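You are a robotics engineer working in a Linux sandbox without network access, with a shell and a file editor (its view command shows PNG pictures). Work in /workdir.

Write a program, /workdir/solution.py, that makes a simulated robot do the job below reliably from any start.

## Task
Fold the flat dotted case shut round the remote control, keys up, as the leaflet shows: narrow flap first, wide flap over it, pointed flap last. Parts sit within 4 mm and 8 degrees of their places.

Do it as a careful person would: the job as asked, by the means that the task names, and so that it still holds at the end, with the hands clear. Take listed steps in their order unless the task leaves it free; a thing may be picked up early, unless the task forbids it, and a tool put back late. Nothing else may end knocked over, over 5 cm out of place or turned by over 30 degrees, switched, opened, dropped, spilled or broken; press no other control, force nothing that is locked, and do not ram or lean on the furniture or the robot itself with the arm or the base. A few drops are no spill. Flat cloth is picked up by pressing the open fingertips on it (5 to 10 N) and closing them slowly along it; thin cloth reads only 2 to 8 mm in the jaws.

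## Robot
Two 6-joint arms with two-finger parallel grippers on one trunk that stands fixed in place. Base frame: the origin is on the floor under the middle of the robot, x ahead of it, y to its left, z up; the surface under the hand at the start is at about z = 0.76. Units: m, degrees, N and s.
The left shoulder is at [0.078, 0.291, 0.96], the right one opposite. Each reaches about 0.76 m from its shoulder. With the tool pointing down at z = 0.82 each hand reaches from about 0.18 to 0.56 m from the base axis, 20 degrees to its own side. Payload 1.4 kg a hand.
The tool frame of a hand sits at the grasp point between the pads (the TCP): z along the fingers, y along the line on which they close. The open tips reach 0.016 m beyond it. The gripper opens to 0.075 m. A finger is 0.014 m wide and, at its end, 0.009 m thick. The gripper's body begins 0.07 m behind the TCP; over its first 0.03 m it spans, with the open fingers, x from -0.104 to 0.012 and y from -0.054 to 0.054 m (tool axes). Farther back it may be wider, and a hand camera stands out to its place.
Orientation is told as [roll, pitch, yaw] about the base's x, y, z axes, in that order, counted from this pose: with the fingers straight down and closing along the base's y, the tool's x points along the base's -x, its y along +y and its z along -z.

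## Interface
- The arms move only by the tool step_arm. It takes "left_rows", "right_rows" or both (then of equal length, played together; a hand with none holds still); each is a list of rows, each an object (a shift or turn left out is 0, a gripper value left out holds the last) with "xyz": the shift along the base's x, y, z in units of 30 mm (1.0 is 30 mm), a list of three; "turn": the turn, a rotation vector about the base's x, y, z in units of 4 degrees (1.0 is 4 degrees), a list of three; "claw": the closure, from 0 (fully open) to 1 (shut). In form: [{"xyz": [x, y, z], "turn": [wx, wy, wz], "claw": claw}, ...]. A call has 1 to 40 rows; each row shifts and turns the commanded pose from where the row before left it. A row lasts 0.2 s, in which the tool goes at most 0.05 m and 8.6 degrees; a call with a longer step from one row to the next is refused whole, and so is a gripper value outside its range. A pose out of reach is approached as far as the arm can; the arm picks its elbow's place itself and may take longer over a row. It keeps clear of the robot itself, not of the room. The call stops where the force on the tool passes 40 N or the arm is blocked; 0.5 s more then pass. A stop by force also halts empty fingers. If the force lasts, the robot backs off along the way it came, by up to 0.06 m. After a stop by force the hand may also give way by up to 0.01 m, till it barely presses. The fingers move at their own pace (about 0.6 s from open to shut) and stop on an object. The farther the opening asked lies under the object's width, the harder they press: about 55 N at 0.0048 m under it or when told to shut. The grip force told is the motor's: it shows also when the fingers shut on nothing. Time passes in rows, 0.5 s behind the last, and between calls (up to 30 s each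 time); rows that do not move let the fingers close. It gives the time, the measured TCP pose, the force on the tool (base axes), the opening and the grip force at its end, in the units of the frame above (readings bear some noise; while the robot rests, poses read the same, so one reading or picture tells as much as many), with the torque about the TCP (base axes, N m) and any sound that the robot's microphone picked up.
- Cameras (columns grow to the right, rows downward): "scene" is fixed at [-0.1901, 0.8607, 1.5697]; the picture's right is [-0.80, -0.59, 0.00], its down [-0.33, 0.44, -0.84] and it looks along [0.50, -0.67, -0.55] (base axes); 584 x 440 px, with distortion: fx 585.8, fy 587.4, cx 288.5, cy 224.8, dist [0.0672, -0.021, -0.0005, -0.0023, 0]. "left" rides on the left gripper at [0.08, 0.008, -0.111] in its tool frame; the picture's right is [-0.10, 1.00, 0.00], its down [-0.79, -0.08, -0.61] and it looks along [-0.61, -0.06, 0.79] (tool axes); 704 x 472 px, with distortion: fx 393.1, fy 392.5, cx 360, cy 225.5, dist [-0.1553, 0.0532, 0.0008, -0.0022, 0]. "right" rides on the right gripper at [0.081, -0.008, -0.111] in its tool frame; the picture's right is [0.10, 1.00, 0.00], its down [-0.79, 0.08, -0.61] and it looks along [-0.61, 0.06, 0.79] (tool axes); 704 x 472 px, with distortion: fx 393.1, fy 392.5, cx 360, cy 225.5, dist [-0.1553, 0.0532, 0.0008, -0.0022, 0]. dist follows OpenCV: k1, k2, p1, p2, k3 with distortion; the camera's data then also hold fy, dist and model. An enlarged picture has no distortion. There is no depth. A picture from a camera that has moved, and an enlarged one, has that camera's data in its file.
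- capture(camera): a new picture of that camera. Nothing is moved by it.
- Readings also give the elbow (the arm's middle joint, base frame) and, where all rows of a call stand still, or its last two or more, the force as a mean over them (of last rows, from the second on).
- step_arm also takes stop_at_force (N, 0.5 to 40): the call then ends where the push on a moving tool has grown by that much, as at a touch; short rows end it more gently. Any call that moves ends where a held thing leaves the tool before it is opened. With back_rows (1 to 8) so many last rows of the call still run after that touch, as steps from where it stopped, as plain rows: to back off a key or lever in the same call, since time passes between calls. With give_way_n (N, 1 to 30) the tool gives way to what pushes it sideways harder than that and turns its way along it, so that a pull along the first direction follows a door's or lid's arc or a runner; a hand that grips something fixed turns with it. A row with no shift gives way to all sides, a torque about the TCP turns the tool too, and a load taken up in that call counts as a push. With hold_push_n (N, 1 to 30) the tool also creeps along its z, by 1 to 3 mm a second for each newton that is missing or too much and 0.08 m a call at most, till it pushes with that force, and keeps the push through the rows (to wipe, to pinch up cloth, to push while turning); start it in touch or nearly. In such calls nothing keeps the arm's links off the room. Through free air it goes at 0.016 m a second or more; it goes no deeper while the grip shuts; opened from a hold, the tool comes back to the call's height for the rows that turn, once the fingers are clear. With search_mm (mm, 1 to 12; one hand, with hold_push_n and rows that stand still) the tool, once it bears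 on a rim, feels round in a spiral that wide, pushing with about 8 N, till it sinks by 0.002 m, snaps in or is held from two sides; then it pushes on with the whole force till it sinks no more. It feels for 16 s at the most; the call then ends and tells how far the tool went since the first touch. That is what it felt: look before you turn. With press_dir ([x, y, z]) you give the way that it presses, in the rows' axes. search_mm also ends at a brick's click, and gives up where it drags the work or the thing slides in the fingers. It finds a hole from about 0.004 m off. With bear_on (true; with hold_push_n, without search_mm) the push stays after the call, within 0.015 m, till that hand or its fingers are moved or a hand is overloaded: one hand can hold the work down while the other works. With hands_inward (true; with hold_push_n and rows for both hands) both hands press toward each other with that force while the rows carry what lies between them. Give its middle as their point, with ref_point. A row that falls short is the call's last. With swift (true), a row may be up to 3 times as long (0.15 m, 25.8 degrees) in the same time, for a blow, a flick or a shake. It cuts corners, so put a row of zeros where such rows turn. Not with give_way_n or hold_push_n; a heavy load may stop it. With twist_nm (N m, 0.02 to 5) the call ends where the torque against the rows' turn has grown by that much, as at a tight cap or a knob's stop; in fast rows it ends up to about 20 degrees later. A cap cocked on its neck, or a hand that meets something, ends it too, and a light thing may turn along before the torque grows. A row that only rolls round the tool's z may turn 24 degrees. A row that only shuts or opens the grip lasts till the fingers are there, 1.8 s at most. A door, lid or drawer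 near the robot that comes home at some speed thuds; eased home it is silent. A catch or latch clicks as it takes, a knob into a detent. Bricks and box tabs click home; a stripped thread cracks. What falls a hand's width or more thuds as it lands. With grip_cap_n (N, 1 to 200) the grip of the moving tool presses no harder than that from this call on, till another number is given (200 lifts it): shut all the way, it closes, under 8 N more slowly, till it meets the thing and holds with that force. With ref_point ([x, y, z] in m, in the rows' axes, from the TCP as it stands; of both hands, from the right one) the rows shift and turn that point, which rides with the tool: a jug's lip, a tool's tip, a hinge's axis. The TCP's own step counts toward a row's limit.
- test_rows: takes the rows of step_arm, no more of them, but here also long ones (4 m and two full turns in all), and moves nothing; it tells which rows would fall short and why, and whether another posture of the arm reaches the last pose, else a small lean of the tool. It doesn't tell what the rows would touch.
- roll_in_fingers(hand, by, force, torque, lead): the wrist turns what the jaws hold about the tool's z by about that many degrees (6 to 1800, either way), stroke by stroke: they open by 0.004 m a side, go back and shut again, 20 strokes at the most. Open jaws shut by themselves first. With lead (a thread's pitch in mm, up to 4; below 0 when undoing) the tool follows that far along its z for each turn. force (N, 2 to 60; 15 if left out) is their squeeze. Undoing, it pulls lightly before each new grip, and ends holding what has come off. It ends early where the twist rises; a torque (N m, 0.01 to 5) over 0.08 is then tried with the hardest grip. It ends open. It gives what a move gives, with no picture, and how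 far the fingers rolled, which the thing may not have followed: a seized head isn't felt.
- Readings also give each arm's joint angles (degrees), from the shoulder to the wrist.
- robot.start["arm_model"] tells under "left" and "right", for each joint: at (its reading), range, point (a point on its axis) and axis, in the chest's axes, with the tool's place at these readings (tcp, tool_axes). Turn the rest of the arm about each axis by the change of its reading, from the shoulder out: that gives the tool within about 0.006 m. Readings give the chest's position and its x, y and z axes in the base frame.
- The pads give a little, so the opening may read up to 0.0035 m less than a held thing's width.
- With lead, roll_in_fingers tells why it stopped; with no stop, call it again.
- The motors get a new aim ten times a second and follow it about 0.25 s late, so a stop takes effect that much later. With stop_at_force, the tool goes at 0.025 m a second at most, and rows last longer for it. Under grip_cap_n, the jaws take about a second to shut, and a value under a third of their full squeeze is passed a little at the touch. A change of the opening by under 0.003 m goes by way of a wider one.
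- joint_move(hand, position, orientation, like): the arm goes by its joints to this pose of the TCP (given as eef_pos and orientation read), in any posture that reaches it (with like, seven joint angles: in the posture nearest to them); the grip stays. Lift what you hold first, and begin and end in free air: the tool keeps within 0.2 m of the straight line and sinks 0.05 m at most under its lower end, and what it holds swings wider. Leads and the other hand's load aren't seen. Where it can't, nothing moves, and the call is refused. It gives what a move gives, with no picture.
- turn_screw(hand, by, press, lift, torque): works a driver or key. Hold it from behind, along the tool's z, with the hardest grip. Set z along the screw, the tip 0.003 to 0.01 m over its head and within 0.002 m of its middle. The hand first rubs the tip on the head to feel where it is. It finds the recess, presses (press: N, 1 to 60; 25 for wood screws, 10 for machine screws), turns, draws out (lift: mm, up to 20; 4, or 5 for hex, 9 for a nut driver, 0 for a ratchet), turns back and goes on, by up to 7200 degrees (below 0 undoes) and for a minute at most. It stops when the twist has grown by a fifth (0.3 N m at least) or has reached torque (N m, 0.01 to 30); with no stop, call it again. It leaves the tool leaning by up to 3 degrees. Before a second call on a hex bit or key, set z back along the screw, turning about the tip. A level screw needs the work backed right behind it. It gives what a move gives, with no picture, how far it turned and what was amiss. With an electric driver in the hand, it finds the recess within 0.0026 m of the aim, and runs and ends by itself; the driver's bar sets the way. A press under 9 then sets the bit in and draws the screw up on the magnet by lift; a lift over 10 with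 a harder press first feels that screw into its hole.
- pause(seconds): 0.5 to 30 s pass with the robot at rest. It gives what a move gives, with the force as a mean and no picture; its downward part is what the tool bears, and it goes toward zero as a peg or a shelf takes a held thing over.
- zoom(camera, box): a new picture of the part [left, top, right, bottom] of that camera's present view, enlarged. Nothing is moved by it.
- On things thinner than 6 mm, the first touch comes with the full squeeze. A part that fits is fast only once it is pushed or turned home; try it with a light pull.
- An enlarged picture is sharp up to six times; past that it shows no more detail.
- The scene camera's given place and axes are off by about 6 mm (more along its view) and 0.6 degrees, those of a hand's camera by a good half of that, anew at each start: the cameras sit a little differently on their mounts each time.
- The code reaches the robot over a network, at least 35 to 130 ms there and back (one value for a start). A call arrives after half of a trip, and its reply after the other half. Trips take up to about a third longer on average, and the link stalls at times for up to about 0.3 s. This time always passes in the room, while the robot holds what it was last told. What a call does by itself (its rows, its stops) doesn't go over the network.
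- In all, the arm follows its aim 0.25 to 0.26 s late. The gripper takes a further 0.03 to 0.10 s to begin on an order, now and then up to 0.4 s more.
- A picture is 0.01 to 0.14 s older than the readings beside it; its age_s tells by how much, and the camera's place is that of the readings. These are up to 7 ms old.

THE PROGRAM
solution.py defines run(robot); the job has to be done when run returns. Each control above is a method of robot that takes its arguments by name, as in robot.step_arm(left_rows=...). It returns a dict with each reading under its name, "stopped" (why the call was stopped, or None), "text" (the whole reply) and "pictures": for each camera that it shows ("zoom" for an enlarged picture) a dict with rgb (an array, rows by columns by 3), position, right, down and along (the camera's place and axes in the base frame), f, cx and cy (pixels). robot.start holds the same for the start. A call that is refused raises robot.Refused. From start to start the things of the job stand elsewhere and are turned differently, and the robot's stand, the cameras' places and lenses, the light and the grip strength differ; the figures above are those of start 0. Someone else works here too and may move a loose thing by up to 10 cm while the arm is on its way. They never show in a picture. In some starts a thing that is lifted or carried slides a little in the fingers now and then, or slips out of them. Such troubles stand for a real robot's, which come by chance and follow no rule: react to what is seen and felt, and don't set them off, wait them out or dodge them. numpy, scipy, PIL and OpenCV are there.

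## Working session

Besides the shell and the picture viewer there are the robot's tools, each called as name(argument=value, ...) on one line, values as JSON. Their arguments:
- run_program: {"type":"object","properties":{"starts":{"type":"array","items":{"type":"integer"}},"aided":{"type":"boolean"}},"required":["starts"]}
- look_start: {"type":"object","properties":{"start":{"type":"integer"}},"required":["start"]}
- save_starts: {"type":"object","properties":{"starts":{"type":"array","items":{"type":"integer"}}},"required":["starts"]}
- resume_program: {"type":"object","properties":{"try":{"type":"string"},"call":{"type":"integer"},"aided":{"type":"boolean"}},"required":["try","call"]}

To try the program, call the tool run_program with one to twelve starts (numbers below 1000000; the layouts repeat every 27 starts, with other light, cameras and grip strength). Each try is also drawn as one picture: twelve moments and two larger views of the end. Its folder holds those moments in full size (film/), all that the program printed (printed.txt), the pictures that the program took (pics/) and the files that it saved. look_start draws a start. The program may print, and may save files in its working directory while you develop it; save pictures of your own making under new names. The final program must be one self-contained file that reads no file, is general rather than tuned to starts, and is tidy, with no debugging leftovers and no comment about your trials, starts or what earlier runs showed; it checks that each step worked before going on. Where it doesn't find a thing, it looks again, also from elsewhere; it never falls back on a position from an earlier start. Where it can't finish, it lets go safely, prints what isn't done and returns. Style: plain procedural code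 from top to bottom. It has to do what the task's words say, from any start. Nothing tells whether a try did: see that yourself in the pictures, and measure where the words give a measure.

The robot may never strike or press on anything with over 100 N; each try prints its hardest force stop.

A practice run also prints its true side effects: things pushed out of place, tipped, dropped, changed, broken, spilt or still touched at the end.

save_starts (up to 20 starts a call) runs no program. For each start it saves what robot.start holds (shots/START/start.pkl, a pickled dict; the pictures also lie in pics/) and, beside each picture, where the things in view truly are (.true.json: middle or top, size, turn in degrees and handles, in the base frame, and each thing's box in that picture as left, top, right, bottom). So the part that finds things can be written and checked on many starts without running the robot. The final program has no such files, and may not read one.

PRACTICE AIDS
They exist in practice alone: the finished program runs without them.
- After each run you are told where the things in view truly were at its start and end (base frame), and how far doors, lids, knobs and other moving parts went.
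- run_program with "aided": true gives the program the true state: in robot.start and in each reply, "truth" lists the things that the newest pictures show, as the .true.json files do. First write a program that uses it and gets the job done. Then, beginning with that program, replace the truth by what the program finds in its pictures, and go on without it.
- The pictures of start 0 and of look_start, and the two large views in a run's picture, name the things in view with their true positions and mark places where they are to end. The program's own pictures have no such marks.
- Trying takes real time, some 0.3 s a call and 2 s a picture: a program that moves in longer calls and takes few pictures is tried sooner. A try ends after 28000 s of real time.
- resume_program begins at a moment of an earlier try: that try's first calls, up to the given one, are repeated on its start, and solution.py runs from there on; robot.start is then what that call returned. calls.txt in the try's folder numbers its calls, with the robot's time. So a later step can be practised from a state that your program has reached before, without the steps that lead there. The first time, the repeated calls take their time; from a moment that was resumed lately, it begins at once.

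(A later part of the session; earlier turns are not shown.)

```bash
cd /workdir; cat src/p5_steps.py
```

```text
# ---------------------------------------------------------------- folding

TIP_MIDDLE = np.array([-0.0013, 0, TIP])
TIP_CORNERS = np.array([(a, b, TIP) for a in (0.0052, -0.0075) for b in (0.0065, -0.0065)])


def tip_pose(point, across, lean, flip, pitch):
    """The fingertips at the point, closing in the upright plane of across and coming in from the elevation lean.
    Flip turns the hand half round, and pitch tilts it about the line on which the fingers close."""
    z, x = -ray_at(across, lean), flip * np.cross(UP, across)
    R = np.c_[x, np.cross(z, x), z] @ spin(Y * pitch)
    return point - R @ TIP_MIDDLE - z * 0.0062 * abs(np.sin(np.radians(pitch))), R


def grips(most=24):
    return product(SIDE, (1, -1), range(-most, most + 1, 12))


def jostled(after, touched=(), metres=0.004, degrees=2.0):
    """The case has been worked on: expect that state, but it may have shifted and its creases may have given."""
    st.x[CASE], st.x[CREASES] = after[CASE], after[CREASES]
    doubt(CASE[PLANAR], [metres, metres, degrees])
    doubt(CREASES, np.where(st.x[CREASES] < 75, [4, 2, 4, 2, 1, 2, 1], 1))
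    doubt(crease(np.array(touched, int)), 9)
    if remote_shows():
        doubt(REMOTE[PLANAR], [0.0005, 0.0005, 0.3])


def reach_through(pose, length, points):
    """How far the points reach through the outer face of a panel."""
    out, _, inward = ((points - pose[1]) @ pose[0]).T
    return ((inward + SKIN) * (out > 0) * (out < length)).max(initial=0)


def push_plans(panel, end, under, bite=0.002, last=0.0, slide=0.0, leans=(10, 0, 20, -10, 30), avoid=()):
    """Ways of turning a panel to the elevation end with the shut fingers, their tips staying under its rim by so much.
    They go bite deeper than a touch on the way and last deeper at the end, and slide toward the crease meanwhile.
    They lean outward by one of these angles, the first being the best."""
    solids, out, start = frames(st.x), outward(panel), elevation(panel)
    along, after = np.cross(UP, out), changed(crease(panel), min(angle(panel) + end - start, 88 if HINGE[panel][0] == BASE else 100))
    top = max(summit(st.x), summit(after))
    stages = np.linspace(start, end, int(abs(end - start) / 10) + 3)
    depths = np.interp(stages, (start, min(start + 15, stages[1]), end), (bite * 0.7 * (start < 20), bite, last))
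    flaps = [child for child in HINGE if HINGE[child][0] == panel]
    for turn, lean, pitch in product((1, -1) if panel == POINTED_FLAP else (0, 1, -1), leans, (0, -15, 15, -30, 30)):
        R = spin(along * lean) @ spin(out * pitch) @ spin(UP * (heading(out) + 90 * turn)) @ DOWNWARD
        tips = TIP_CORNERS @ R.T
        front = tips[(tips @ out).argmin()]

        def touch(stage, gap, back=0.0):
            normal = ray_at(out, max(stage, 90 - lean) - 90)
            rim = solids[panel][1] + ray_at(out, stage) * LENGTH[panel] + ray_at(out, stage - 90) * SKIN
            p = rim - ray_at(out, max(stage, 90 - lean)) * (under + back) - front + along * ((front - tips.mean(0)) @ along)
            p += normal * (gap - ((tips - front) @ normal).min())
            return p + UP * max(0, TABLE_Z + 0.0003 - p[2] - tips[:, 2].min()), R

        def drawn_back(pose):
            p = above(pose, top)[0]
            return p + out * (p[2] - pose[0][2]) * np.tan(np.radians(max(lean, 0))), R

        fingers = touch(start, 0.003)[0] + SHUT_FINGERS @ R.T
        brush = sum(reach_through(solids[flap], LENGTH[flap], fingers) for flap in flaps)
        poses = [drawn_back(touch(start, 0.012)), touch(start, 0.012), touch(start, 0.006)]
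        poses += map(touch, stages, -depths, np.linspace(0, slide, len(stages)))
        poses += [touch(end, 0.008, slide), drawn_back(touch(end, 0.012, slide))]
        for hand in SIDE:
            yield Plan(hand, poses, 0.0, (abs(pitch) + abs(lean - leans[0])) / 60 + 200 * brush, avoid, after=after)


def push(panel, *where, **how):
    plan = approach(lambda: push_plans(panel, *where, **how), "fold the " + NAME[panel])
    hand, stages = plan.hand, plan.poses[3:-2]
    glide(hand, plan.poses[:2], step=0.008)
    settle(hand, plan.poses[2], 0.0018)
    if HINGE[panel][0] != BASE and len(stages) > 4:
        glide(hand, stages[:-2], step=0.004, free=False)
        stages = stages[-2:]
    for pose in stages + plan.poses[-3:-1]:
        nudge(hand, pose)
    glide(hand, plan.poses[-1:], step=0.008)
    jostled(plan.after, [panel])
    look_at_case([hand], panel=panel)


def strokes(side, lean, side_to, lean_to, low=68, high=110):
    """Corners of a path of side angle and flap elevation on which only one of the two creases turns at a time."""
    corners = [(side, lean)]
    while abs(side_to - side) > 2 and len(corners) < 7:
        turn = np.clip(side_to - side, min(low - lean, 0), max(high - lean, 0))
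        side, lean = side + turn, lean + turn
        corners.append((side, lean))
        lean = max(low, lean_to - side_to + side)
        corners.append((side, lean))
    return np.array(corners + [(side, lean_to)])


def carry_plans(flap, side_to, leans):
    """Ways of leading a pinched flap so that its side comes to that angle and the flap to one of these elevations."""
    side = HINGE[flap][0]
    out, hinge = outward(flap), frames(st.x)[side][1]
    held = lambda a, lean, back=0.0: hinge + ray_at(out, a) * LENGTH[side] + ray_at(out, lean) * (LENGTH[flap] - 0.018 + back)
    for rank, lean_to in enumerate(leans):
        corners = strokes(angle(side), elevation(flap), side_to, lean_to)
        after = changed([crease(side), crease(flap)], [corners[-1, 0], lean_to - corners[-1, 0]])
        top = max(summit(st.x), summit(after))
        stages = [(held(*corners[0], 0.035), corners[0, 1]), (held(*corners[0]), corners[0, 1])]
        stages += [(held(a, lean) + UP * np.interp(a, (40, 70), (0.002, 0)), lean) for start, end in zip(corners, corners[1:])
                   for a, lean in np.linspace(start, end, int(abs(end - start).max() / 10 + 1.9))[1:]]
        stages.append((held(*corners[-1], 0.035), lean_to))
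        for hand, flip, pitch in grips():
            poses = [tip_pose(point, out, lean, flip, pitch) for point, lean in stages]
            yield Plan(hand, [above(poses[0], top), *poses, above(poses[-1], top)], 0.018, abs(pitch) / 60 + rank / 4, after=after)


def carry(flap, side_to, leans):
    plan = approach(lambda: carry_plans(flap, side_to, leans), "lead the " + NAME[flap])
    hand = plan.hand
    glide(hand, plan.poses[:3], step=0.008)
    settle(hand, plan.poses[2])
    set_jaws(hand, 0, 10)
    glide(hand, plan.poses[3:-2], step=0.004, turn=3, free=False)
    set_jaws(hand, 0.014)
    glide(hand, plan.poses[-2:], step=0.008)
    jostled(plan.after, [HINGE[flap][0], flap])
    look_at_case([hand], panel=HINGE[flap][0])


def squeeze_plans():
    """Ways of straddling the case with the open jaws. The hand has to be upright while the wide flap is."""
    across, top = outward(WIDE_SIDE), summit(st.x)
    edges = (outline_of([BASE, NARROW_SIDE, WIDE_SIDE, WIDE_FLAP], st.x) - st.x[CASE[:3]]) @ across
    middle = st.x[CASE[:3]] + across * (edges.min() + edges.max()) / 2 + UP * (0.003 if top < 0.83 else 0.005)
    for (hand, flip, pitch), along in product(grips(24 * (top < 0.83)), (0, -0.025, 0.025, -0.05, 0.05)):
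        pose = tip_pose(middle + outward(HEAD_END) * along, across, 90, flip, pitch)
        if np.ptp(edges) < 0.069:
            yield Plan(hand, [above(pose, top), lifted(pose, 0.03), pose], MAX_OPENING, abs(pitch) / 60 + 6 * abs(along))


def squeeze():
    """Close the jaws round the case, which sets both long sides upright."""
    plan = approach(squeeze_plans, "squeeze the sides")
    hand = plan.hand
    glide(hand, plan.poses[:2], step=0.008)
    settle(hand, plan.poses[1])
    for height in (0.025, 0.02):
        nudge(hand, lifted(plan.poses[2], height))
    glide(hand, plan.poses[2:], step=0.005, free=False)
    for opening in (0.066, 0.0615, 0.0578, MAX_OPENING):
        set_jaws(hand, opening)
    glide(hand, plan.poses[:1], step=0.008)
    jostled(st.x)
    if elevation(WIDE_FLAP) > 165:
        assume(crease(np.array([WIDE_SIDE, WIDE_FLAP])), [90, elevation(WIDE_FLAP) - 90], [1.5, 4])
    for side in (NARROW_SIDE, WIDE_SIDE):
        assume(crease(side), max(angle(side), 90), 2)
    look_at_case([hand])


# ---------------------------------------------------------------- moving the case and the remote

def moved(pose, start, end):
    """The pose carried along with a thing that goes from one place (x, y, yaw) to another."""
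    R = spin(UP * (end[2] - start[2]))
    return np.r_[end[:2], 0] + R @ (pose[0] - np.r_[start[:2], 0]), R @ pose[1]


def ways_between(start, end, stops=()):
    """Paths of places (x, y, yaw) that turn either way round, all along or at one spot."""
    least = wrap(end[2] - start[2])
    for turn in [least] + [least - np.sign(least) * 360] * int(abs(least) > 90):
        last = [end[0], end[1], start[2] + turn]
        for corners in [[start, last]] + [[start, [x, y, start[2]], [x, y, last[2]], last] for x, y, *_ in (start, end, *stops)]:
            steps = [np.linspace(a, b, int(norm(np.subtract(b, a) / [0.03, 0.03, 15]) + 1.9))[1:] for a, b in zip(corners, corners[1:])]
            yield np.vstack([start, *steps])


def length_of(way):
    return norm(np.diff(way, axis=0) / [1, 1, 400], axis=1).sum()


def room_gauge():
    """A function that tells how much room the case has at some places: to other things and the table's edge, and to the remote."""
    local = outline_of(PANELS, changed(CASE, 0))[::3]
    base = SOLIDS[BASE].points[::6]
    table = table_top()
    R, foot = frames(st.x)[LEAFLET_BODY]
    behind, aside, _ = ((MAP - foot) @ R).transpose(2, 0, 1)
    remote = map_of([REMOTE_BODY]) * (REMOTE_BODY in st.present)
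    things = depth_in(((cv2.morphologyEx(st.free, cv2.MORPH_CLOSE, np.ones((5, 5))) > 0) | (table == 0))
                      & ((behind > 0) | (abs(aside) > 0.21)))
    edge, beside = depth_in(table), depth_in(remote == 0)

    def room(places):
        def least(image, points):
            turn = np.radians(places[:, 2:])
            x = places[:, :1] + np.cos(turn) * points[:, 0] - np.sin(turn) * points[:, 1]
            y = places[:, 1:2] + np.sin(turn) * points[:, 0] + np.cos(turn) * points[:, 1]
            return sample(image, np.dstack([y - MAP[0, 0, 1], x - MAP[0, 0, 0]]) / CELL).min(1)
        return np.minimum(least(things, local), least(edge, base)), least(beside, local)

    return room


def drag_plans(way):
    """Ways of pulling the case along that path, or its beginning, by the edges of one of its ends."""
    solids, along = frames(st.x), outward(HEAD_END)
    for end, (hand, flip, pitch) in product((SHORT_END, HEAD_END), grips(36)):
        point = solids[end][1] + ray_at(outward(end), min(angle(end), 60)) * 0.018
        grip = tip_pose(np.r_[point[:2], TABLE_Z], np.cross(UP, along), 90, flip, pitch)
        poses = [above(grip, summit(st.x)), grip]
        for place in way:
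            pose = lifted(moved(grip, way[0], place), 0.001)
            if ease(Plan(hand, [pose, above(pose, summit(st.x))]), solids) < 0.15:
                break
            poses.append(pose)
        done = len(poses) - 2
        if done > 1:
            yield Plan(hand, poses + [above(poses[-1], summit(st.x))], cost=abs(pitch) / 90 + (end == HEAD_END) / 10
                       + (done < len(way)) * (0.5 + 3 * length_of(way[done - 1:])), after=changed(CASE[PLANAR], way[done - 1]))


def best_way(goal, room):
    """The path for the case to that place and what it costs."""
    def cost(way):
        things, remote = room(way)
        return (length_of(way) + 40 * max(0, min(things[0], 0.015) - things.min()) + 10 * max(0, min(remote[0], 0.01) - remote.min()))

    stops = goal[:2] + np.array(list(product((-0.05, 0, 0.05), (-0.1, -0.05, 0, 0.05))))
    return min(((cost(way), way) for way in ways_between(st.x[CASE[PLANAR]], goal, stops)), key=lambda pair: pair[0])


def drag(goal):
    plan = approach(lambda: drag_plans(best_way(goal, room_gauge())[1]), "pull the case")
    hand = plan.hand
    glide(hand, plan.poses[:1] + [lifted(plan.poses[1], 0.004)], step=0.008)
    settle(hand, lifted(plan.poses[1], 0.004))
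    glide(hand, plan.poses[1:2], step=0.003, free=False)
    set_jaws(hand, 0, 20)
    if opening_now(hand) > 0.045:
        glide(hand, plan.poses[2:-1], step=0.008, turn=3, free=False)
        jostled(plan.after, metres=0.008, degrees=3)
    set_jaws(hand, MAX_OPENING)
    glide(hand, [above(tool_now(hand), summit(st.x))])
    look_at_case([hand])


REMOTE_JAWS = 0.066
REMOTE_STOPS = list(product((0.34, 0.42), (-0.22, -0.1, 0.05)))
REMOTE_RIM = SOLIDS[REMOTE_BODY].points[::5]


def remote_grips():
    solids = frames(st.x)
    for hand, flip, pitch in grips(48):
        grip = tip_pose(solids[REMOTE_BODY][1] + UP * 0.003, spin(UP * remote_place()[2])[:, 1], 90, flip, pitch)
        plan = Plan(hand, [lifted(grip, 0.06), grip], REMOTE_JAWS, abs(pitch) / 90)
        if ease(plan, solids) > 0.2:
            yield plan


def remote_plans():
    """Ways of carrying the remote into the case; the wrong way round only where the wrist can't do better."""
    solids, start = frames(st.x), remote_place()
    rise = TABLE_Z + FLOOR + 0.045 - solids[REMOTE_BODY][1][2]
    at_hand = list(remote_grips())
    for turned in (0, 180):
        for way in ways_between(start, st.x[CASE[PLANAR]] + [0, 0, turned], REMOTE_STOPS):
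            rims = np.vstack([np.r_[x, y, TABLE_Z + 0.05] + REMOTE_RIM @ spin(UP * yaw).T for x, y, yaw in way])
            for grip in at_hand if gap_to([LEAFLET_BODY], solids, rims) > 0.01 else []:
                last = moved(grip.poses[1], start, way[-1])
                if ease(Plan(grip.hand, [lifted(last, rise)]), solids) > 0:
                    poses = [lifted(moved(grip.poses[1], start, place), rise) for place in way] + [lifted(last, rise - 0.045)]
                    yield Plan(grip.hand, grip.poses + poses, REMOTE_JAWS, grip.cost + turned / 120 + length_of(way) / 2,
                               turned=turned, after=way[-1, 2])


def handy_spot():
    """A free spot near the remote that lies well within an arm's reach."""
    solids, spots = frames(st.x), MAP[20:50:2, 25:95:2].reshape(-1, 3)
    free = on_map(depth_in(cv2.morphologyEx(st.free, cv2.MORPH_CLOSE, np.ones((5, 5)))), spots)
    reach = np.min([norm((spots - JOINT_AT[0] - Y * 0.3 * s)[:, :2], axis=1) for s in SIDE.values()], axis=0)
    gaps = np.array([[gap_to(parts, solids, spot[None]) for parts in (PANELS, [LEAFLET_BODY])] for spot in spots])
    crowding = np.maximum(0, [0.06, 0.12, 0.06] - np.c_[gaps, free]).sum(1)
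    return spots[(abs(reach - 0.38) + 2 * crowding + 0.4 * norm(spots - solids[REMOTE_BODY][1], axis=1)).argmin()]


def rake_plans(goal):
    """Ways of drawing the remote toward a spot with the shut fingertips on a part of its top that has no keys."""
    axes, middle = frames(st.x)[REMOTE_BODY]
    for hand, u, aside, lean, turn in product(SIDE, (0.058, -0.074), (0, 30, -30), (0, 15, 30, 40, 50), (0, 45, -45, 90, -90)):
        spot = middle + axes @ [u, 0, REMOTE_TOP]
        pull = spin(UP * (heading(goal - middle) + aside))[:, 0] * np.clip(norm(goal - middle), 0.04, 0.1)
        R = euler([0, -lean, heading(spot - JOINT_AT[0] - Y * 0.3 * SIDE[hand])]) @ spin(UP * turn) @ DOWNWARD
        tips = TIP_CORNERS @ R.T
        start = spot - np.r_[tips.mean(0)[:2], tips[:, 2].min()]
        steps = [UP * 0.035, UP * 0.006, -UP * 0.006, pull - UP * 0.006, pull + UP * 0.04]
        yield Plan(hand, [(start + step, R) for step in steps], 0.0, lean / 150 + abs(aside) / 100 + 3 * norm(spot - goal),
                   PANELS, after=remote_place() + pull * 0.7)


def rake():
    plan = approach(lambda: rake_plans(handy_spot()), "draw the remote nearer", for_remote=True)
    glide(plan.hand, plan.poses[:2], step=0.008)
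    settle(plan.hand, plan.poses[1])
    glide(plan.hand, plan.poses[2:4], step=0.005, free=False)
    glide(plan.hand, plan.poses[4:])
    assume_on_table(REMOTE, plan.after, plan.after[2], 0.03, 30)


def holds_remote(hand):
    return 0.04 < opening_now(hand) < 0.05


def carry_remote():
    plan = approach(remote_plans, "pick up the remote", for_remote=True)
    hand = plan.hand
    glide(hand, plan.poses[:2], step=0.008)
    settle(hand, plan.poses[1])
    set_jaws(hand, 0, 25)
    st.holding = hand
    p, R = tool_now(hand)
    seat = (st.x[REMOTE[:3]] - p) @ R * [1, 0, 1]
    if holds_remote(hand) and glide(hand, plan.poses[2:-1], free=False) and holds_remote(hand):
        set_remote_down(plan, seat)
    else:
        assume_remote_lies(tool_now(hand)[0], heading(tool_now(hand)[1][:, 0]), 0.03, 20)
    set_jaws(hand, 0.058)
    st.holding = None
    glide(hand, [above(tool_now(hand), summit(st.x))])
    jostled(st.x, metres=0.002, degrees=1)


def set_remote_down(plan, seat):
    """Hold the remote just over the base, see if it still has that seat in the fingers, and lower it onto its place."""
    hand = plan.hand
    glide(hand, [lifted(plan.poses[-1], 0.016)], step=0.008)
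    p, R = tool_now(hand)
    assume(REMOTE, np.r_[p + R @ seat, 0, 0, plan.after], [0.0012, 0.0012, 0.001, 1, 1, 1.5])
    doubt(crease(np.array([NARROW_SIDE, WIDE_SIDE])), 8)
    pic = take_picture(hand)
    starts = [changed(REMOTE[:3], st.x[REMOTE[:3]] + outward(HEAD_END) * slip) for slip in (0, -0.01, 0.01, -0.02, 0.02)]
    results = [fit(pic, PANELS + [REMOTE_BODY], x) for x in starts]
    result = max(results, key=lambda result: result.met[REMOTE_BODY] * result.share + 3 * (result is results[0]))
    if result.share > 0.6:
        adopt(result)
    place = st.x[CASE[PLANAR]] + [0, 0, 180 * round((remote_place()[2] - st.x[CASE[5]]) / 180)]
    pose = lifted(moved(tool_now(hand), remote_place(), place), TABLE_Z + FLOOR - st.x[REMOTE[2]])
    glide(hand, [lifted(pose, 0.005)], step=0.003)
    settle(hand, lifted(pose, 0.0025), 0.001)
    assume(REMOTE, [place[0], place[1], TABLE_Z + FLOOR, 0, 0, place[2]], [0.003, 0.003, 0.0005, 0.3, 0.3, 2])


# ---------------------------------------------------------------- choosing where to work

FLAT, BENT = [8, 14, 8, 14, 14, 10, 14], [10, 62, 10, 62, 14, 10, 62]
TRIALS = [(BENT, lambda: carry_plans(POINTED_FLAP, 55, [110, 100])),
          (FLAT, lambda: push_plans(WIDE_FLAP, 72, 0.012)),
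          (FLAT, lambda: push_plans(NARROW_FLAP, 74, 0.012)),
          (FLAT, lambda: push_plans(POINTED_FLAP, 74, 0.012)),
          (FLAT, lambda: push_plans(SHORT_END, 94, 0.005)),
          (BENT, lambda: carry_plans(WIDE_FLAP, 80, [88, 96])),
          (BENT, lambda: carry_plans(NARROW_FLAP, 55, [110, 100]))]


def plan_in(state, make_plans):
    known, st.x = st.x, state
    plan = best_plan(make_plans(), cost_a_degree=0)
    st.x = known
    return plan


def awkwardness(place, limit=9):
    """How hard the most demanding moves would be with the case at this place."""
    state, worst = changed(CASE[PLANAR], place), 0
    for creases, make_plans in TRIALS:
        plan = plan_in(changed(CREASES, creases, state), make_plans)
        if not plan or 1 - plan.worth > limit:
            return 99
        worst = max(worst, 1 - plan.worth)
    plan = None if st.remote_in else plan_in(state, remote_plans)
    if st.remote_in or plan and not plan.turned:
        return worst
    again = plan_in(changed(REMOTE, np.r_[place[:2], TABLE_Z + FLOOR, 0, 0, place[2] + 180], state), remote_plans)
    return worst + (0.3 if again and not again.turned else 3) + 0.3 * (not plan)


def choose_place():
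    """A free place where the case lies lengthwise for one arm and crosswise for the other, and that it can be pulled to."""
    room, places = room_gauge(), []
    for x, y, hand, turn in product((0.37, 0.395, 0.42), np.arange(-0.18, 0.19, 0.02), SIDE, (-12, 0, 12, 168, 180, 192)):
        yaw = heading([x - 0.06, y - 0.3 * SIDE[hand]]) + turn
        places.append([x, y, yaw] - spin(UP * yaw)[:, 0] * 0.05)
    things, remote = room(np.array(places))
    crowding = 30 * np.maximum(0, 0.015 - things) + 20 * np.maximum(0, 0.03 - remote)
    costs = [(crowding[k] + best_way(places[k], room)[0] / 2, k) for k in np.argsort(crowding, kind="stable")
             if crowding[k] < max(np.sort(crowding)[60], 0.05)]
    best = (9, None)
    for cost, k in sorted(costs):
        if cost + 0.65 < best[0]:
            best = min(best, (cost + awkwardness(places[k], best[0] - cost), k), key=lambda pair: pair[0])
    if best[1] is None:
        raise Trouble("there is no free place to work at")
    return places[best[1]]
```

```bash
cd /workdir; cat src/p6_main.py; dev/S 036
```

```text
# ---------------------------------------------------------------- the job

def survey():
    """Find the leaflet and the case, and let each hand learn from several views of the case how far it is off."""
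    pic = take_picture("scene")
    st.present = [LEAFLET_BODY]
    find_on_table(pic, LEAFLET, [LEAFLET_BODY], leaflet_layers(pic), np.arange(90, 271, 3), 0.008)
    st.present = PANELS + [LEAFLET_BODY]
    find_on_table(pic, CASE, PANELS, case_layers(pic), np.arange(0, 360, 6), 0.007)
    for hand in SIDE:
        park(hand)
    pic = take_picture("scene")
    result = fit(pic, st.present, st.x)
    if result.share > 0.55:
        adopt(result)
    note_free_table(pic)
    for hand in SIDE:
        seen = []
        for distance in (0.33, 0.25, 0.25, 0.3):
            seen.append(look_at_case([hand], distance, seen))
    assume_on_table(REMOTE, (0.53, -0.18), 0, 0.1, 90)
    look_at_remote()


def tries(count, failure):
    yield from range(count)
    raise Trouble(failure)


def bring_remote_in_reach(make_plans=remote_grips):
    for _ in tries(5, "the remote stays out of reach"):
        if REMOTE_BODY not in st.present or best_plan(make_plans()):
            return
        rake()
        find_remote()


def place_case():
    goal = choose_place()
    for attempt in tries(7, "the case can't be pulled to where the hands reach all round it"):
        off = norm(st.x[CASE[:2]] - goal[:2]) + abs(wrap(st.x[CASE[5]] - goal[2])) / 500
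        if off < 0.012 or off < 0.03 and awkwardness(st.x[CASE[PLANAR]]) < awkwardness(goal) + 0.3:
            return
        drag(goal)


def lay_remote():
    for attempt in tries(9, "the remote does not get to its place in the case"):
        find_remote()
        off = np.r_[(st.x[REMOTE] - st.x[CASE])[:3] @ euler(st.x[CASE[3:]]) - UP * FLOOR, wrap(st.x[REMOTE[5]] - st.x[CASE[5]])]
        if norm(off[:2]) < 0.0024 + 0.00015 * attempt and abs(off[2]) < 0.003 and abs(off[3]) < 1.6:
            st.remote_in = True
            assume(REMOTE, [off[0], off[1], FLOOR, 0, 0, off[3]], [0.001, 0.001, 0.0002, 0.1, 0.1, 0.5])
            return
        bring_remote_in_reach(remote_plans)
        carry_remote()


def raise_halfway(flap):
    """Lift the flap and lead it up until its side can be pushed."""
    side = HINGE[flap][0]
    for _ in tries(7, "the %s does not stay up" % NAME[side]):
        if elevation(flap) < 58:
            push(flap, 74, 0.012)
        elif angle(side) < 38 or elevation(flap) < 88:
            carry(flap, 55, [110, 100])
        else:
            return


def stand(panel, aim, enough):
    for attempt in tries(6, "the %s does not stand" % NAME[panel]):
        if angle(panel) >= enough:
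            return
        push(panel, aim + attempt, 0.005, bite=(0.001 + 0.001 * attempt) * (angle(panel) < 40), leans=(15, 25, 5, 35))


def lay_down(flap, last, avoid=()):
    side = HINGE[flap][0]
    for attempt in tries(5, "the %s does not lie flat" % NAME[flap]):
        stand(side, 85, 78)
        if min(angle(flap) + 92, elevation(flap) + 3) > 176 or elevation(flap) > 178:
            return
        push(flap, min(angle(side), 90) + 90, 0.02 if flap == POINTED_FLAP else 0.012, last=last + 0.0005 * attempt,
             slide=0.007 + 0.003 * (angle(flap) < 40), leans=(0, 10, 20, -10, 30), avoid=avoid)


def open_wide_flap():
    """Raise the wide side by its flap, which stays upright so that the narrow flap can go under it."""
    for _ in tries(7, "the wide side does not rise with its flap open"):
        side = np.clip(angle(WIDE_SIDE), 80, 88)
        if elevation(WIDE_FLAP) < 58:
            push(WIDE_FLAP, 72, 0.012)
        elif angle(WIDE_SIDE) < 55 or angle(WIDE_FLAP) > 26 or not 78 < elevation(WIDE_FLAP) < 118:
            carry(WIDE_FLAP, side, [side + 8, side + 16])
        else:
            return


def stand_sides():
    """Stand both long sides up, the narrow flap leaning in."""
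    raise_halfway(NARROW_FLAP)
    open_wide_flap()
    stand(WIDE_SIDE, 85, 78)
    raise_halfway(NARROW_FLAP)
    stand(NARROW_SIDE, 83, 77)
    if min(angle(NARROW_SIDE), angle(WIDE_SIDE)) < 87 and best_plan(squeeze_plans()):
        squeeze()


def shut_narrow_flap():
    """Press the flap down. If its side leans in then, draw the flap back with the fingertips on it."""
    if elevation(NARROW_FLAP) < 165:
        open_wide_flap()
    lay_down(NARROW_FLAP, 0.0, [WIDE_FLAP])
    for _ in range(3):
        if angle(NARROW_SIDE) > 95:
            push(NARROW_FLAP, 185, 0.024, bite=0.003, last=0.003, avoid=[WIDE_FLAP],
                 slide=2 * LENGTH[NARROW_SIDE] * np.radians(angle(NARROW_SIDE) - 89))


def shut_wide_flap():
    lay_down(WIDE_FLAP, 0.001)
    squeeze()
    lay_down(WIDE_FLAP, 0.001)


def look_again(hands, panel):
    doubt(crease(panel), 7)
    look_at_case(hands, panel=panel)


def stand_ends():
    stand(SHORT_END, 93, 85)
    raise_halfway(POINTED_FLAP)
    stand(HEAD_END, 93, 85)
    look_again(SIDE, SHORT_END)
    stand(SHORT_END, 93, 85)


def shut_pointed_flap():
    lay_down(POINTED_FLAP, 0.001)


def check_shut():
    """Look at the case from two sides and go over the folds again if one of them is off."""
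    for _ in tries(3, "a fold is still off"):
        look_again(["left"], SHORT_END)
        look_again(["right"], HEAD_END)
        off = np.array([angle(panel) - 90 for panel in (NARROW_SIDE, WIDE_SIDE, WIDE_FLAP, SHORT_END, HEAD_END, POINTED_FLAP)])
        if abs(off).max() < 6.5:
            return
        if abs(off[:3]).max() >= 6.5:
            shut_wide_flap()
        stand_ends()
        shut_pointed_flap()


def let_go():
    """Put down what a hand holds, open it and lift it clear."""
    for hand in SIDE:
        p, R = tool_now(hand)
        rows = lambda shift: [{"xyz": list(shift / 8 / 0.03)}] * 8
        if st.holding == hand:
            play_rows(hand, rows(UP * (TABLE_Z + TIP - p[2])), stop_at_force=8)
        if st.holding == hand or p[2] < summit(st.x) + TIP:
            set_jaws(hand, opening_now(hand) + 0.014)
            play_rows(hand, rows(-R[:, 2] * 0.03) + rows(UP * 0.05))
            st.arm[hand].command = forward(hand, read_joints(hand, st.reply))
    st.holding = None
    jostled(st.x, metres=0.01, degrees=5)


def regroup():
    """After a setback, look at the case anew and pull it to a better place if it lies badly."""
    look_at_case(SIDE)
    if awkwardness(st.x[CASE[PLANAR]]) > 1.3:
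        place_case()


def carry_out(step):
    for attempt in range(3):
        try:
            if attempt and step is not survey:
                regroup()
            step()
            return True
        except (Trouble, st.robot.Refused) as setback:
            print("Setback:", setback)
            let_go()
    return False


def run(robot):
    start_up(robot)
    steps = [survey, bring_remote_in_reach, place_case, lay_remote, stand_sides, shut_narrow_flap, shut_wide_flap,
             stand_ends, shut_pointed_flap, check_shut]
    while steps and carry_out(steps[0]):
        steps.pop(0)
    print("Not done: " + ", ".join(step.__name__.replace("_", " ") for step in steps) if steps else "The case is shut.")
036_start11 #346 1187s choos drag drag CR:0,-1,4,-1 CR:2,-0,4,0 pNF:6/71 cNF:49/61 pWF:-0/71 cWF:61/28 pWS:85/30 pNS:85/61 sq:90/61/92/29 cWF:91/5 pNF:91/92 pWF:93/88 sq:92/92/92/89 pSE:31 pSE:91 pPF:1/73 cPF:50/56 pHE:91/56 pPF:91/89
   END T 92 92 91 89 91 91 89 c 373,102,762,65,t0 r -4,1,4,1,t0 | E 88 95 93 88 90 90 90 c 370,102,66 r 2.7,0.3,3.2,0.5
036_start14 #311 1079s ?r choos drag CR:-2,-0,4,0 pNF:12/61 cNF:50/57 pWF:0/73 cWF:80/6 pNS:86/58 sq:92/58/89/7 pNF:94/90 pWF:100/80 pWF:100/80 sq:96/87/92/88 pSE:29 pSE:91 pPF:12/62 cPF:50/60 pHE:91/60 pPF:91/90
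   END T 97 87 92 89 91 91 90 c 392,65,762,59,t0 r -3,1,4,0,t0 | E 95 88 92 88 89 89 89 c 406,57,59 r -2.3,0.3,3.1,-0.2
036_start16 #336 1106s rake choos drag CR:-1,-2,4,0 pNF:9/68 cNF:51/58 pWF:-0/64 cWF:73/15 pWS:90/15 pNS:81/59 sq:91/58/90/16 pNF:92/89 pWF:95/85 pWF:95/86 pWF:93/87 pWF:92/89 sq:95/88/91/89 pSE:26 pSE:91 pPF:13/61 cPF:60/49 pHE:91/49 pPF:90/90
   END T 95 88 91 90 91 90 90 c 374,-29,762,53,t0 r -1,-1,4,0,t0 | E 94 89 88 90 90 88 91 c 380,-26,413 r -0.4,-1.9,3.1,0.1
036_start18 #371 1507s ?r choos drag CR:-3,-1,4,0 CR:-1,1,4,0 pNF:0/71 cNF:48/58 pWF:5/68 ?c cWF:32/58 cWF:19/96 cWF:76/13 pWS:85/17 pNS:85/59 sq:91/59/89/11 pNF:91/93 pWF:92/89 sq:91/93/92/89 pSE:17 pSE:47 pSE:91 pPF:0/73 cPF:58/41 pHE:91/41 pPF:91/89
   END T 91 93 91 89 90 91 89 c 404,66,762,-145,t0 r -1,2,4,0,t0 | E 91 91 88 90 91 91 89 c 404,65,214 r -1.0,1.8,3.0,0.3
036_start19 #326 1150s choos drag CR:-3,-1,4,0 CR:2,-1,4,0 pNF:0/70 cNF:50/59 pWF:0/67 cWF:82/6 pNS:81/60 sq:98/60/92/-3 pNF:97/87 pNF:86/94 pNF:77/104 pWF:102/79 sq:90/94/92/89 pSE:74 pSE:91 pPF:7/68 cPF:61/48 pHE:91/48 pPF:91/90
   END T 90 94 91 89 91 91 90 c 449,27,762,-147,t0 r 1,-1,4,0,t0 | E 88 94 89 90 92 91 90 c 439,24,212 r 1.0,-0.0,3.0,-0.1
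036_start21 #372 1454s choos drag CR:3,-0,4,1 CR:0,0,4,1 pNF:0/74 cNF:30/80 cNF:48/62 [PRINT Setback: the plan to fold the wide flap keeps changing] pWF:-0/8 pWF:-0/44 pWF:0/73 ?c cWF:43/45 cWF:74/16 pWS:82/16 pNS:84/62 sq:92/62/89/5 pNF:89/95 pWF:100/79 sq:92/92/93/87 pSE:28 pSE:88 pPF:0/73 cPF:67/42 pHE:91/42 pPF:91/90
   END T 92 92 92 88 89 91 90 c 447,26,762,-127,t0 r -1,-1,4,0,t0 | E 90 92 89 88 88 90 90 c 439,17,231 r -0.4,-0.3,3.0,0.4
```

```bash
cd /workdir; cat src/p2_vision.py
```

```text
# ---------------------------------------------------------------- pictures

SHADE = np.array([[10, 80, 190], [215, 180, 175], [165, 35, 45], [45, 45, 45], [190, 190, 190.0]])
CONTRAST = np.zeros((5, 5, 3))
for (one, two), weights in {(TABLE, PINK): (1, 0, -1), (TABLE, RED): (1, 0, -1), (TABLE, BLACK): (1, 0, -1),
                              (TABLE, PAPER): (1, 0, -1), (PINK, RED): (1, -1.25, 0), (BLACK, PINK): (1, 0, 0),
                              (BLACK, RED): (1, -1, 0)}.items():
    CONTRAST[one, two], CONTRAST[two, one] = weights, -np.array(weights)

FINGER_HULLS = [[(0.007, 0, 0.016), (-0.009, 0, 0.016), (0.007, 0.003, 0.016), (-0.009, 0.003, 0.016),
                 (0.008, 0, -0.014), (-0.03, 0, -0.014), (0.008, 0.007, -0.014), (-0.03, 0.007, -0.014)],
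                [(0.008, 0, -0.014), (-0.03, 0, -0.014), (0.008, 0.007, -0.014), (-0.03, 0.007, -0.014),
                 (0.009, 0, -0.066), (-0.085, 0, -0.066), (0.009, 0.029, -0.066), (-0.085, 0.029, -0.066)]]
FINGER_EDGES = [((4.9, 2.74, 16), (7, 6.32, -13.9), 14), ((7, 6.32, -13.9), (7, 21.4, -50), 14),
                ((-52.7, 0, -50), (-26.7, 0, -10), 10), ((-26.7, 0, -10), (-7.5, 0, 16), 8),
                ((-7.5, 0, 16), (4.9, 0, 16), 5), ((4.9, 0, 16), (4.9, 2.74, 16), 1)]


def camera_pose(pic, x):
    """Where the camera truly was, by the estimate x."""
    R = pic.axes @ spin(x[MOUNT[pic.name][3:]])
    eye = pic.eye + pic.axes @ x[MOUNT[pic.name][:3]]
    if pic.name in SIDE:
        p, tool = forward(pic.name, pic.q + x[OFFSET[pic.name]] + x[SAG[pic.name]] * pic.torques)
        turn = tool @ pic.tool[1].T
        eye, R = p + turn @ (eye - pic.tool[0]), turn @ R
    return eye + x[JITTER[:3]], R @ spin(x[JITTER[3:]])


def project(pic, camera, points):
    local = (points - camera[0]) @ camera[1]
    a, b = (local[:, :2] / np.maximum(local[:, 2:], 0.01)).clip(-1.6, 1.6).T
    k1, k2, p1, p2, k3 = pic.dist
    r = a * a + b * b
    gain = 1 + r * (k1 + r * (k2 + r * k3))
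    return np.c_[a * gain + 2 * p1 * a * b + p2 * (r + 2 * a * a), b * gain + p1 * (r + 2 * b * b) + 2 * p2 * a * b] * pic.f + pic.c


def sample(image, uv):
    flat = uv.reshape(len(uv), -1, 2).astype(np.float32)
    values = cv2.remap(image, flat[..., 0], flat[..., 1], cv2.INTER_LINEAR)
    return values.reshape(uv.shape[:-1] + image.shape[2:])


def in_view(pic, uv):
    return sample(pic.clear, uv) > 0.99


def fixed_camera(pic, x):
    """The camera's pose in the frame of its hand."""
    p, R = pic.tool
    return (pic.eye + pic.axes @ x[MOUNT[pic.name][:3]] - p) @ R, R.T @ pic.axes @ spin(x[MOUNT[pic.name][3:]])


def blank_fingers(pic):
    hulls = [(np.array(hull) + Y * pic.opening / 2) * [1, s, 1] for hull in FINGER_HULLS for s in (1, -1)]
    hulls.append(np.array(list(product((0.012, -0.1), (-0.056, 0.056), (-0.058, -0.085)))))
    mask = np.zeros(pic.rgb.shape[:2], np.uint8)
    for hull in hulls:
        cv2.fillConvexPoly(mask, cv2.convexHull(project(pic, fixed_camera(pic, st.x), hull).astype(np.int32)), 1)
    grow = 2 * int(4 + 4000 * spread(MOUNT[pic.name][0])) + 1
    pic.clear[cv2.dilate(mask, np.ones((grow, grow), np.uint8)) > 0] = 0


def soft(value):
    return 0.5 + 0.5 * np.tanh(value)


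def picture_from(name, data, reply):
    pic = SimpleNamespace(name=name, eye=np.array(data["position"]), dist=data.get("dist", np.zeros(5)),
                          axes=np.array([data["right"], data["down"], data["along"]]).T,
                          f=np.array([data["f"], data.get("fy", data["f"])]), c=np.array([data["cx"], data["cy"]]),
                          rgb=cv2.GaussianBlur(data["rgb"].astype(np.float32), (0, 0), 0.7))
    pic.clear = np.zeros(pic.rgb.shape[:2], np.float32)
    pic.clear[4:-4, 4:-4] = 1
    r, g, b = cv2.GaussianBlur(pic.rgb, (0, 0), 1.0).transpose(2, 0, 1)
    cyan = (2 * g + b) / 3
    pic.blue = soft(((cyan - r) / (cyan + r + 20) / np.clip(0.37 - b / 700, 0.034, 0.15) - 1) / 0.45)
    pic.redness = (r - g) / (r + g + 20)
    pic.red = soft((pic.redness - 0.3) / 0.08) * soft(((r - b) / (r + b + 20) - 0.1) / 0.08)
    pic.light = np.maximum(pic.blue, np.clip(r / 170, 0, 1))
    if name in SIDE:
        pic.q = read_joints(name, reply)
        pic.tool, pic.torques = forward(name, pic.q), weight_torques(name, pic.q)
        pic.opening = reply[name + "_grip_width"]
        blank_fingers(pic)
    assume(JITTER, 0, [0.0005] * 3 + [0.12] * 3)
    return pic


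def read_joints(hand, reply):
    q = inverse(hand, np.array(reply[hand + "_eef_pos"]), euler(reply[hand + "_orientation"]) @ DOWNWARD)
    return np.delete(reply[hand + "_joint angles"], 2) if q is None else q


def edge_points(pic, x, parts):
    """The points on the outlines of these solids at which the picture should show an edge or a crease line."""
    poses, camera = frames(x), camera_pose(pic, x)
    owner = np.concatenate([np.full(len(SOLIDS[part].points), part) for part in parts])
    local, way = np.vstack([SOLIDS[part].points for part in parts]), np.vstack([SOLIDS[part].ways for part in parts])
    line = (owner > BASE) & (owner <= POINTED_FLAP) & (local[:, 0] == 0) & (local[:, 2] > 0)
    local[line, 0] = SKIN * np.tan(np.radians(x[crease(owner[line])]) / 2)
    points = placed(poses, owner, local)
    tangent = placed(poses, owner, local + way) - points
    distance = norm(points - camera[0], axis=1)
    ray = (points - camera[0]) / distance[:, None]
    aside = np.cross(ray, tangent)
    aside /= norm(aside, axis=1)[:, None] * pic.f[0]
    colour, depth, _ = cast(camera[0], np.vstack([ray + aside * k for k in (-3.5, -0.6, 0.6, 3.5)]), poses,
                           {*st.present, *parts})
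    far, near, near_other, far_other = colour.reshape(4, -1)
    weights = CONTRAST[far, far_other]
    step = ((SHADE[near_other] - SHADE[near]) * weights).sum(1) > 0.5 * ((SHADE[far_other] - SHADE[far]) * weights).sum(1)
    step &= ~line
    line &= (far == PINK) & (far_other == PINK)
    weights[line] = CONTRAST[PINK, RED]
    uv = project(pic, camera, points)
    along = project(pic, camera, points + tangent / 2) - project(pic, camera, points - tangent / 2)
    normal = along[:, ::-1] * [-1, 1] / (norm(along, axis=1)[:, None] + 1e-9)
    normal *= np.sign(((project(pic, camera, points + aside * distance[:, None]) - uv) * normal).sum(1))[:, None]
    keep = (step | line) & (depth.reshape(4, -1)[1:3].min(0) > distance - 0.003)
    keep &= (ray @ camera[1][:, 2] > 0.55) & in_view(pic, uv)
    return SimpleNamespace(owner=owner[keep], local=local[keep], uv=uv[keep], along=along[keep], normal=normal[keep],
                           weights=weights[keep], line=line[keep])


def best_offsets(score, liking):
    """For each row the place of the best peak, counted from the middle, and its liking."""
    k = liking[:, 1:-1].argmax(1) + 1
    rows = np.arange(len(k))
    before, top, after = score[rows, k - 1], score[rows, k], score[rows, k + 1]
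    fine = np.clip((after - before) / (2 * (2 * top - before - after) + 1e-6), -0.5, 0.5)
    return k - score.shape[1] // 2 + fine, liking[rows, k] * (top >= before) * (top >= after)


def find_edges(pic, edges, reach):
    offsets = np.arange(-reach - 3, reach + 4)
    grid = (edges.uv[:, None, None] + offsets[None, :, None, None] * edges.normal[:, None, None]
            + np.linspace(-0.5, 0.5, 9)[None, None, :, None] * edges.along[:, None, None])
    rgb = sample(pic.rgb, grid)
    value = (rgb * edges.weights[:, None, None]).sum(3)
    level = rgb.max(3).mean(2)
    rise = np.median(value[:, 4:-2] - value[:, 2:-4], axis=2)
    ridge = np.sort(value[:, 3:-3] - (value[:, :-6] + value[:, 6:]) / 2, axis=2)[:, :, 2]
    score = np.where(edges.line[:, None], ridge, rise) * in_view(pic, grid[:, 3:-3, 4])
    level = np.maximum(level[:, :-6], level[:, 6:]) + 15
    shift, strength = best_offsets(score, score / level * np.exp(-0.5 * (offsets[3:-3] / reach) ** 2))
    return shift, strength > 0.04


def solve(x, P, across, shift, found, reach, active):
    """One robust step that joins the measured edge shifts with what is already known."""
    root = np.linalg.cholesky(P)
    J = np.array([across(x + STEP * (np.arange(len(x)) == k)) / STEP[k] for k in active]).T @ root[active]
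    prior, d = np.linalg.solve(root, x - st.x), np.zeros(len(x))
    for scale in np.array([1, 0.5, 0.3, 0.2, 0.2]) * (reach + 1):
        w = found / (1 + ((shift - J @ d) / scale) ** 2) ** 2 / (0.7 + 0.15 * reach) ** 2
        H = J.T @ (J * w[:, None]) + np.eye(len(x))
        d = np.linalg.solve(H, J.T @ (w * shift) - prior)
    P = root @ np.linalg.solve(H, root.T)
    return x + root @ d, (P + P.T) / 2, found & (abs(shift - J @ d) < 1.5)


def fit_edges(pic, parts, x, prior):
    active = np.r_[THINGS, LEAFLET, JITTER, MOUNT[pic.name]]
    if pic.name in SIDE:
        active = np.r_[active, OFFSET[pic.name], SAG[pic.name]]
    for reach in (16, 10, 6, 4, 3) if pic.name in SIDE else (8, 6, 4, 3):
        edges = edge_points(pic, x, parts)
        if len(edges.uv) < 10:
            return SimpleNamespace(x=st.x, P=st.P, share=0.0, seen=np.zeros(10), met=np.zeros(10))
        across = lambda y: ((project(pic, camera_pose(pic, y), placed(frames(y), edges.owner, edges.local))
                             - edges.uv) * edges.normal).sum(1)
        x, P, met = solve(x, prior, across, *find_edges(pic, edges, reach), reach, active)
        x[CREASES] = x[CREASES].clip(-3, MOST_FOLDED)
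    return SimpleNamespace(x=x, P=P, share=met.mean(), edges=edges, hits=met, seen=np.bincount(edges.owner, minlength=10),
                           met=np.bincount(edges.owner[met], minlength=10))


def surprise(x):
    """How far the state x is from the estimate: 1 or more is not to be put down to chance."""
    return (x - st.x) @ np.linalg.solve(st.P, x - st.x) / 60


def fit(pic, parts, start):
    """Fit these solids to the picture. Where the outcome is a surprise, the things have moved, not the cameras."""
    x = start
    if surprise(start) < 1:
        result = fit_edges(pic, parts, start, st.P)
        if surprise(result.x) < 1:
            return result
        x = result.x
    change = np.maximum(abs(x - st.x), abs(start - st.x))[THINGS]
    return fit_edges(pic, parts, start, st.P + np.diag(changed(THINGS, 4 * change ** 2, 0 * start)))


def adopt(result):
    st.x, st.P = result.x, result.P


def fit_fingers(pic):
    """Learn from the outline of the open fingers how the hand's camera sits."""
    spans = [(np.array(a) / 1000 + Y * pic.opening / 2, np.subtract(b, a) / 1000 / n, i, s)
             for a, b, n in FINGER_EDGES for i in range(n) for s in (1, -1)]
    points = np.array([(a + way * (i + 0.5)) * [1, s, 1] for a, way, i, s in spans])
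    ways = np.array([way * [1, s, 1] * s for _, way, _, s in spans])
    mount, bright = MOUNT[pic.name], pic.rgb.max(2)

    def outline(x):
        camera = fixed_camera(pic, x)
        uv = project(pic, camera, points)
        along = project(pic, camera, points + ways / 10) - uv
        return uv, along[:, ::-1] * [1, -1] / norm(along, axis=1)[:, None]

    def contrast(x):
        uv, normal = outline(x)
        return np.tanh((sample(bright, uv + 2 * normal) - sample(bright, uv - 2 * normal)) / 25).sum()

    tries = [st.x.copy() for _ in range(13 * 13 * 7)]
    for x, offset in zip(tries, product(np.linspace(-3, 3, 13), np.linspace(-3, 3, 13), np.linspace(-3, 3, 7))):
        x[mount[:3]] += spread(mount[:3]) * offset
    x = max(tries, key=contrast)
    for reach in (5, 4, 3, 3):
        uv, normal = outline(x)
        values = sample(bright, uv[:, None] + np.arange(-reach - 1, reach + 2)[None, :, None] * normal[:, None])
        shift, strength = best_offsets(*[values[:, 2:] - values[:, :-2]] * 2)
        x, P, met = solve(x, st.P, lambda y: ((outline(y)[0] - uv) * normal).sum(1), shift, strength > 12, reach, mount)
    if met.mean() > 0.7:
        st.x, st.P = x, P
    return met.mean() > 0.7


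def sweep(pic, layers, centre, radius, yaws, cell, count=4):
    """The best few places and yaws on the table for a set of marks, each layer being a picture and its points."""
    camera = camera_pose(pic, st.x)
    n = int(radius / cell) + 1
    pad = int(max(norm(points[:, :2], axis=1).max() for _, points in layers) / cell) + 2
    axis = np.arange(-n - pad, n + pad + 1) * cell
    ground = np.dstack(np.meshgrid(axis + centre[0], axis + centre[1], [TABLE_Z], indexing="ij")).reshape(-1, 3)
    total = np.zeros((len(yaws), 2 * n + 1, 2 * n + 1), np.float32)
    for image, points in layers:
        levels = np.round(points[:, 2] / 0.005).astype(int)
        for level in set(levels):
            uv = project(pic, camera, ground + UP * level * 0.005).reshape(len(axis), -1, 2)
            flat = sample(image * pic.clear, uv) / len(points)
            for k, yaw in enumerate(yaws):
                for i, j in np.round(points[levels == level] @ spin(UP * yaw).T / cell).astype(int)[:, :2] + pad:
                    total[k] += flat[i:i + 2 * n + 1, j:j + 2 * n + 1]
    x, y = np.meshgrid(centre[0] + axis[pad:-pad], centre[1] + axis[pad:-pad], indexing="ij")
    total[:, (x > WORK_FAR) | (y < WORK_RIGHT) | (x - y > WORK_CORNER)] = -9
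    found, m = [], int(0.025 / cell)
    for _ in range(count):
        k, i, j = np.unravel_index(total.argmax(), total.shape)
        found.append([centre[0] + (i - n) * cell, centre[1] + (j - n) * cell, yaws[k]])
        total[abs(wrap(yaws - yaws[k])) < 25, max(0, i - m):i + m + 1, max(0, j - m):j + m + 1] = -9
    return found


def case_layers(pic):
    """Marks just inside the case's outline, which should not be blue, and just outside, which should."""
    poses, inner, outer = frames(changed(CASE, 0)), [], []
    for panel in PANELS:
        half = len(SOLIDS[panel].points) // 2
        points, ways = SOLIDS[panel].points[:half] * [1, 1, 0], SOLIDS[panel].ways[:half]
        out = np.cross(ways, UP) / norm(ways, axis=1)[:, None]
        inner.append(placed(poses, np.full(half, panel), points - out * 0.006))
        outer.append(placed(poses, np.full(half, panel), points + out * 0.009))
    inner, outer = np.vstack(inner), np.vstack(outer)
    for a, b in product((-0.005, 0.005), repeat=2):
        outer = outer[cast(UP * 3, outer + [a, b, -3], poses, PANELS)[0] == TABLE]
    return [(1 - 2 * pic.blue, inner[::2]), (2 * pic.blue - 1, outer)]


def remote_layers(ground):
    """Marks on the remote, where the ground should not show, and round it, where it should."""
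    rows = np.linspace(-0.07, 0.07, 9)
    return [(1 - 2 * ground, np.array(remote_ring(0.007, 0.014) + list(product(rows, (-0.015, 0, 0.015), [0.014])))),
            (2 * ground - 1, np.array(remote_ring(-0.016, 0.005) + list(product(rows, (-0.04, 0.04), [0.005]))))]


def leaflet_layers(pic):
    """Marks on the leaflet's red drawings, on its blank paper, and on the table before it."""
    bars = [((-0.18, 0.143), (-0.11, 0.121)), ((-0.045, 0.155), (0.023, 0.136)), ((-0.05, 0.072), (0.05, 0.042)),
            ((0.08, 0.047), (0.185, 0.047))]
    across = np.linspace(-0.195, 0.195, 14)
    return [(2 * pic.red - 1, np.array([on_leaflet(*point) for bar in bars for point in np.linspace(*bar, 8)])),
            (1 - 2 * (pic.red + pic.blue), np.array([on_leaflet(a, b) for a in across for b in (0.01, 0.1, 0.185)])),
            (pic.blue - 0.5, np.array([(0.012, a, 0) for a in across]))]


def shown_at(pic, image, points):
    return sample(image * pic.clear, project(pic, camera_pose(pic, st.x), points))


def colour_clues(pic):
    """Rays through the surroundings of the case, and how badly each colour would suit what they show."""
    eye, axes = camera_pose(pic, st.x)
    grid = np.dstack(np.meshgrid(np.arange(-420, 420, 6), np.arange(-270, 270, 6), pic.f[:1]))
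    rays = grid.reshape(-1, 3) @ axes.T
    rays /= norm(rays, axis=1)[:, None]
    used = (norm(np.cross(rays, case_middle() - eye), axis=1) < 0.25) & (rays[:, 2] < -0.1) & (shown_at(pic, 1, eye + rays) > 0.99)
    rays = rays[used]
    if len(rays) < 50:
        return None
    blue, light, redness = (shown_at(pic, image, eye + rays) for image in (pic.blue, pic.light, cv2.blur(pic.redness, (5, 5))))
    red, pale = soft((redness - 0.33) / 0.05), soft((0.18 - redness) / 0.05)
    bare = on_map(cv2.erode(st.free * table_top(), np.ones((5, 5))), eye + rays * ((TABLE_Z - eye[2]) / rays[:, 2:]))
    costs = [(1 - blue) * bare, blue + 0.6 * red, np.maximum(blue, 0.7 * pale),
             blue + red + 0.3 * (light > 0.95), 0 * blue]
    return SimpleNamespace(rays=rays @ axes, costs=np.array(costs).T, used=used.reshape(grid.shape[:2]))


def misfit(pic, clues, x):
    """Where the picture has other colours than the state x would give: how much of it lies at the case,
    as a share of the case's area, and how much there is in all."""
    eye, axes = camera_pose(pic, x)
    colour, _, owner = cast(eye, clues.rays @ axes.T, frames(x), st.present)
    costs, case = clues.costs[np.arange(len(colour)), colour], np.zeros(clues.used.shape, np.uint8)
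    case[clues.used] = np.isin(owner, PANELS)
    return costs[cv2.dilate(case, np.ones((7, 7)))[clues.used] > 0].sum() / (case.sum() + 100), costs.sum() / 1500


def slid(pic, clues, x):
    """The state x with the case at the place nearby that suits the picture's colours best."""
    for step in (0.012, 0.006, 0.003):
        near = [changed(CASE[:2], x[CASE[:2]] + way, x) for way in product((0, -step, step), repeat=2)]
        x = min(near, key=lambda y: misfit(pic, clues, y)[1])
    return x


def refolded(pic, clues, x):
    """The state x with the creases that suit the picture's colours best."""
    eye, axes = camera_pose(pic, x)
    rays = clues.rays @ axes.T
    for chain_of in [(WIDE_SIDE, WIDE_FLAP), (NARROW_SIDE, NARROW_FLAP), (HEAD_END, POINTED_FLAP), (SHORT_END,)]:
        rest, limit, _ = cast(eye, rays, frames(x), [part for part in st.present if part not in chain_of])
        creases = crease(np.array(chain_of))

        def cost(angles):
            colour, depth, _ = cast(eye, rays, frames(changed(creases, angles, x)), chain_of)
            return (clues.costs[np.arange(len(rays)), np.where(depth < limit, colour, rest)].sum()
                    + 0.2 * abs(angles - st.x[creases]).sum())

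        best = min([x[creases]] + list(np.array(list(product(range(4, 105, 12), repeat=len(creases))))), key=cost)
        x = changed(creases, min(best + np.array(list(product((0, -4, 4), repeat=len(creases)))), key=cost), x)
    return x


# ---------------------------------------------------------------- the free part of the table

CELL = 0.01
MAP = np.dstack(np.meshgrid(np.arange(0.1, 0.9, CELL), np.arange(-0.6, 0.6, CELL), [TABLE_Z], indexing="ij")).reshape(80, -1, 3)


def on_map(image, points):
    return sample(image, (points - MAP[0, 0])[:, 1::-1] / CELL)


def map_of(parts):
    """The cells under these solids."""
    return (cast(UP * 9, MAP.reshape(-1, 3) - UP * 9, frames(st.x), parts)[2] >= 0).reshape(MAP.shape[:2]).astype(np.uint8)


def note_free_table(pic):
    blue = shown_at(pic, pic.blue, MAP.reshape(-1, 3)).reshape(MAP.shape[:2]) > 0.7
    st.bare |= blue
    st.free = np.maximum(st.free, blue | (cv2.dilate(map_of(PANELS), np.ones((5, 5))) > 0))


def table_top():
    """The cells within the outline of the largest patch of bare table."""
    count, labels, sizes, _ = cv2.connectedComponentsWithStats(cv2.erode(st.bare.astype(np.uint8), np.ones((3, 3))))
    table = np.zeros(st.bare.shape, np.uint8)
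    if count > 1:
        patch = labels == 1 + sizes[1:, cv2.CC_STAT_AREA].argmax()
        cv2.fillConvexPoly(table, cv2.convexHull(cv2.findNonZero(patch.astype(np.uint8))), 1)
    return table


def depth_in(cells):
    """For each cell how far inside the given ones it is, below zero outside them."""
    inside, outside = (cv2.distanceTransform(mask.astype(np.uint8), cv2.DIST_L2, 5) for mask in (cells > 0, cells == 0))
    return (np.where(cells > 0, inside - 0.5, 0.5 - outside) * CELL).astype(np.float32)
```

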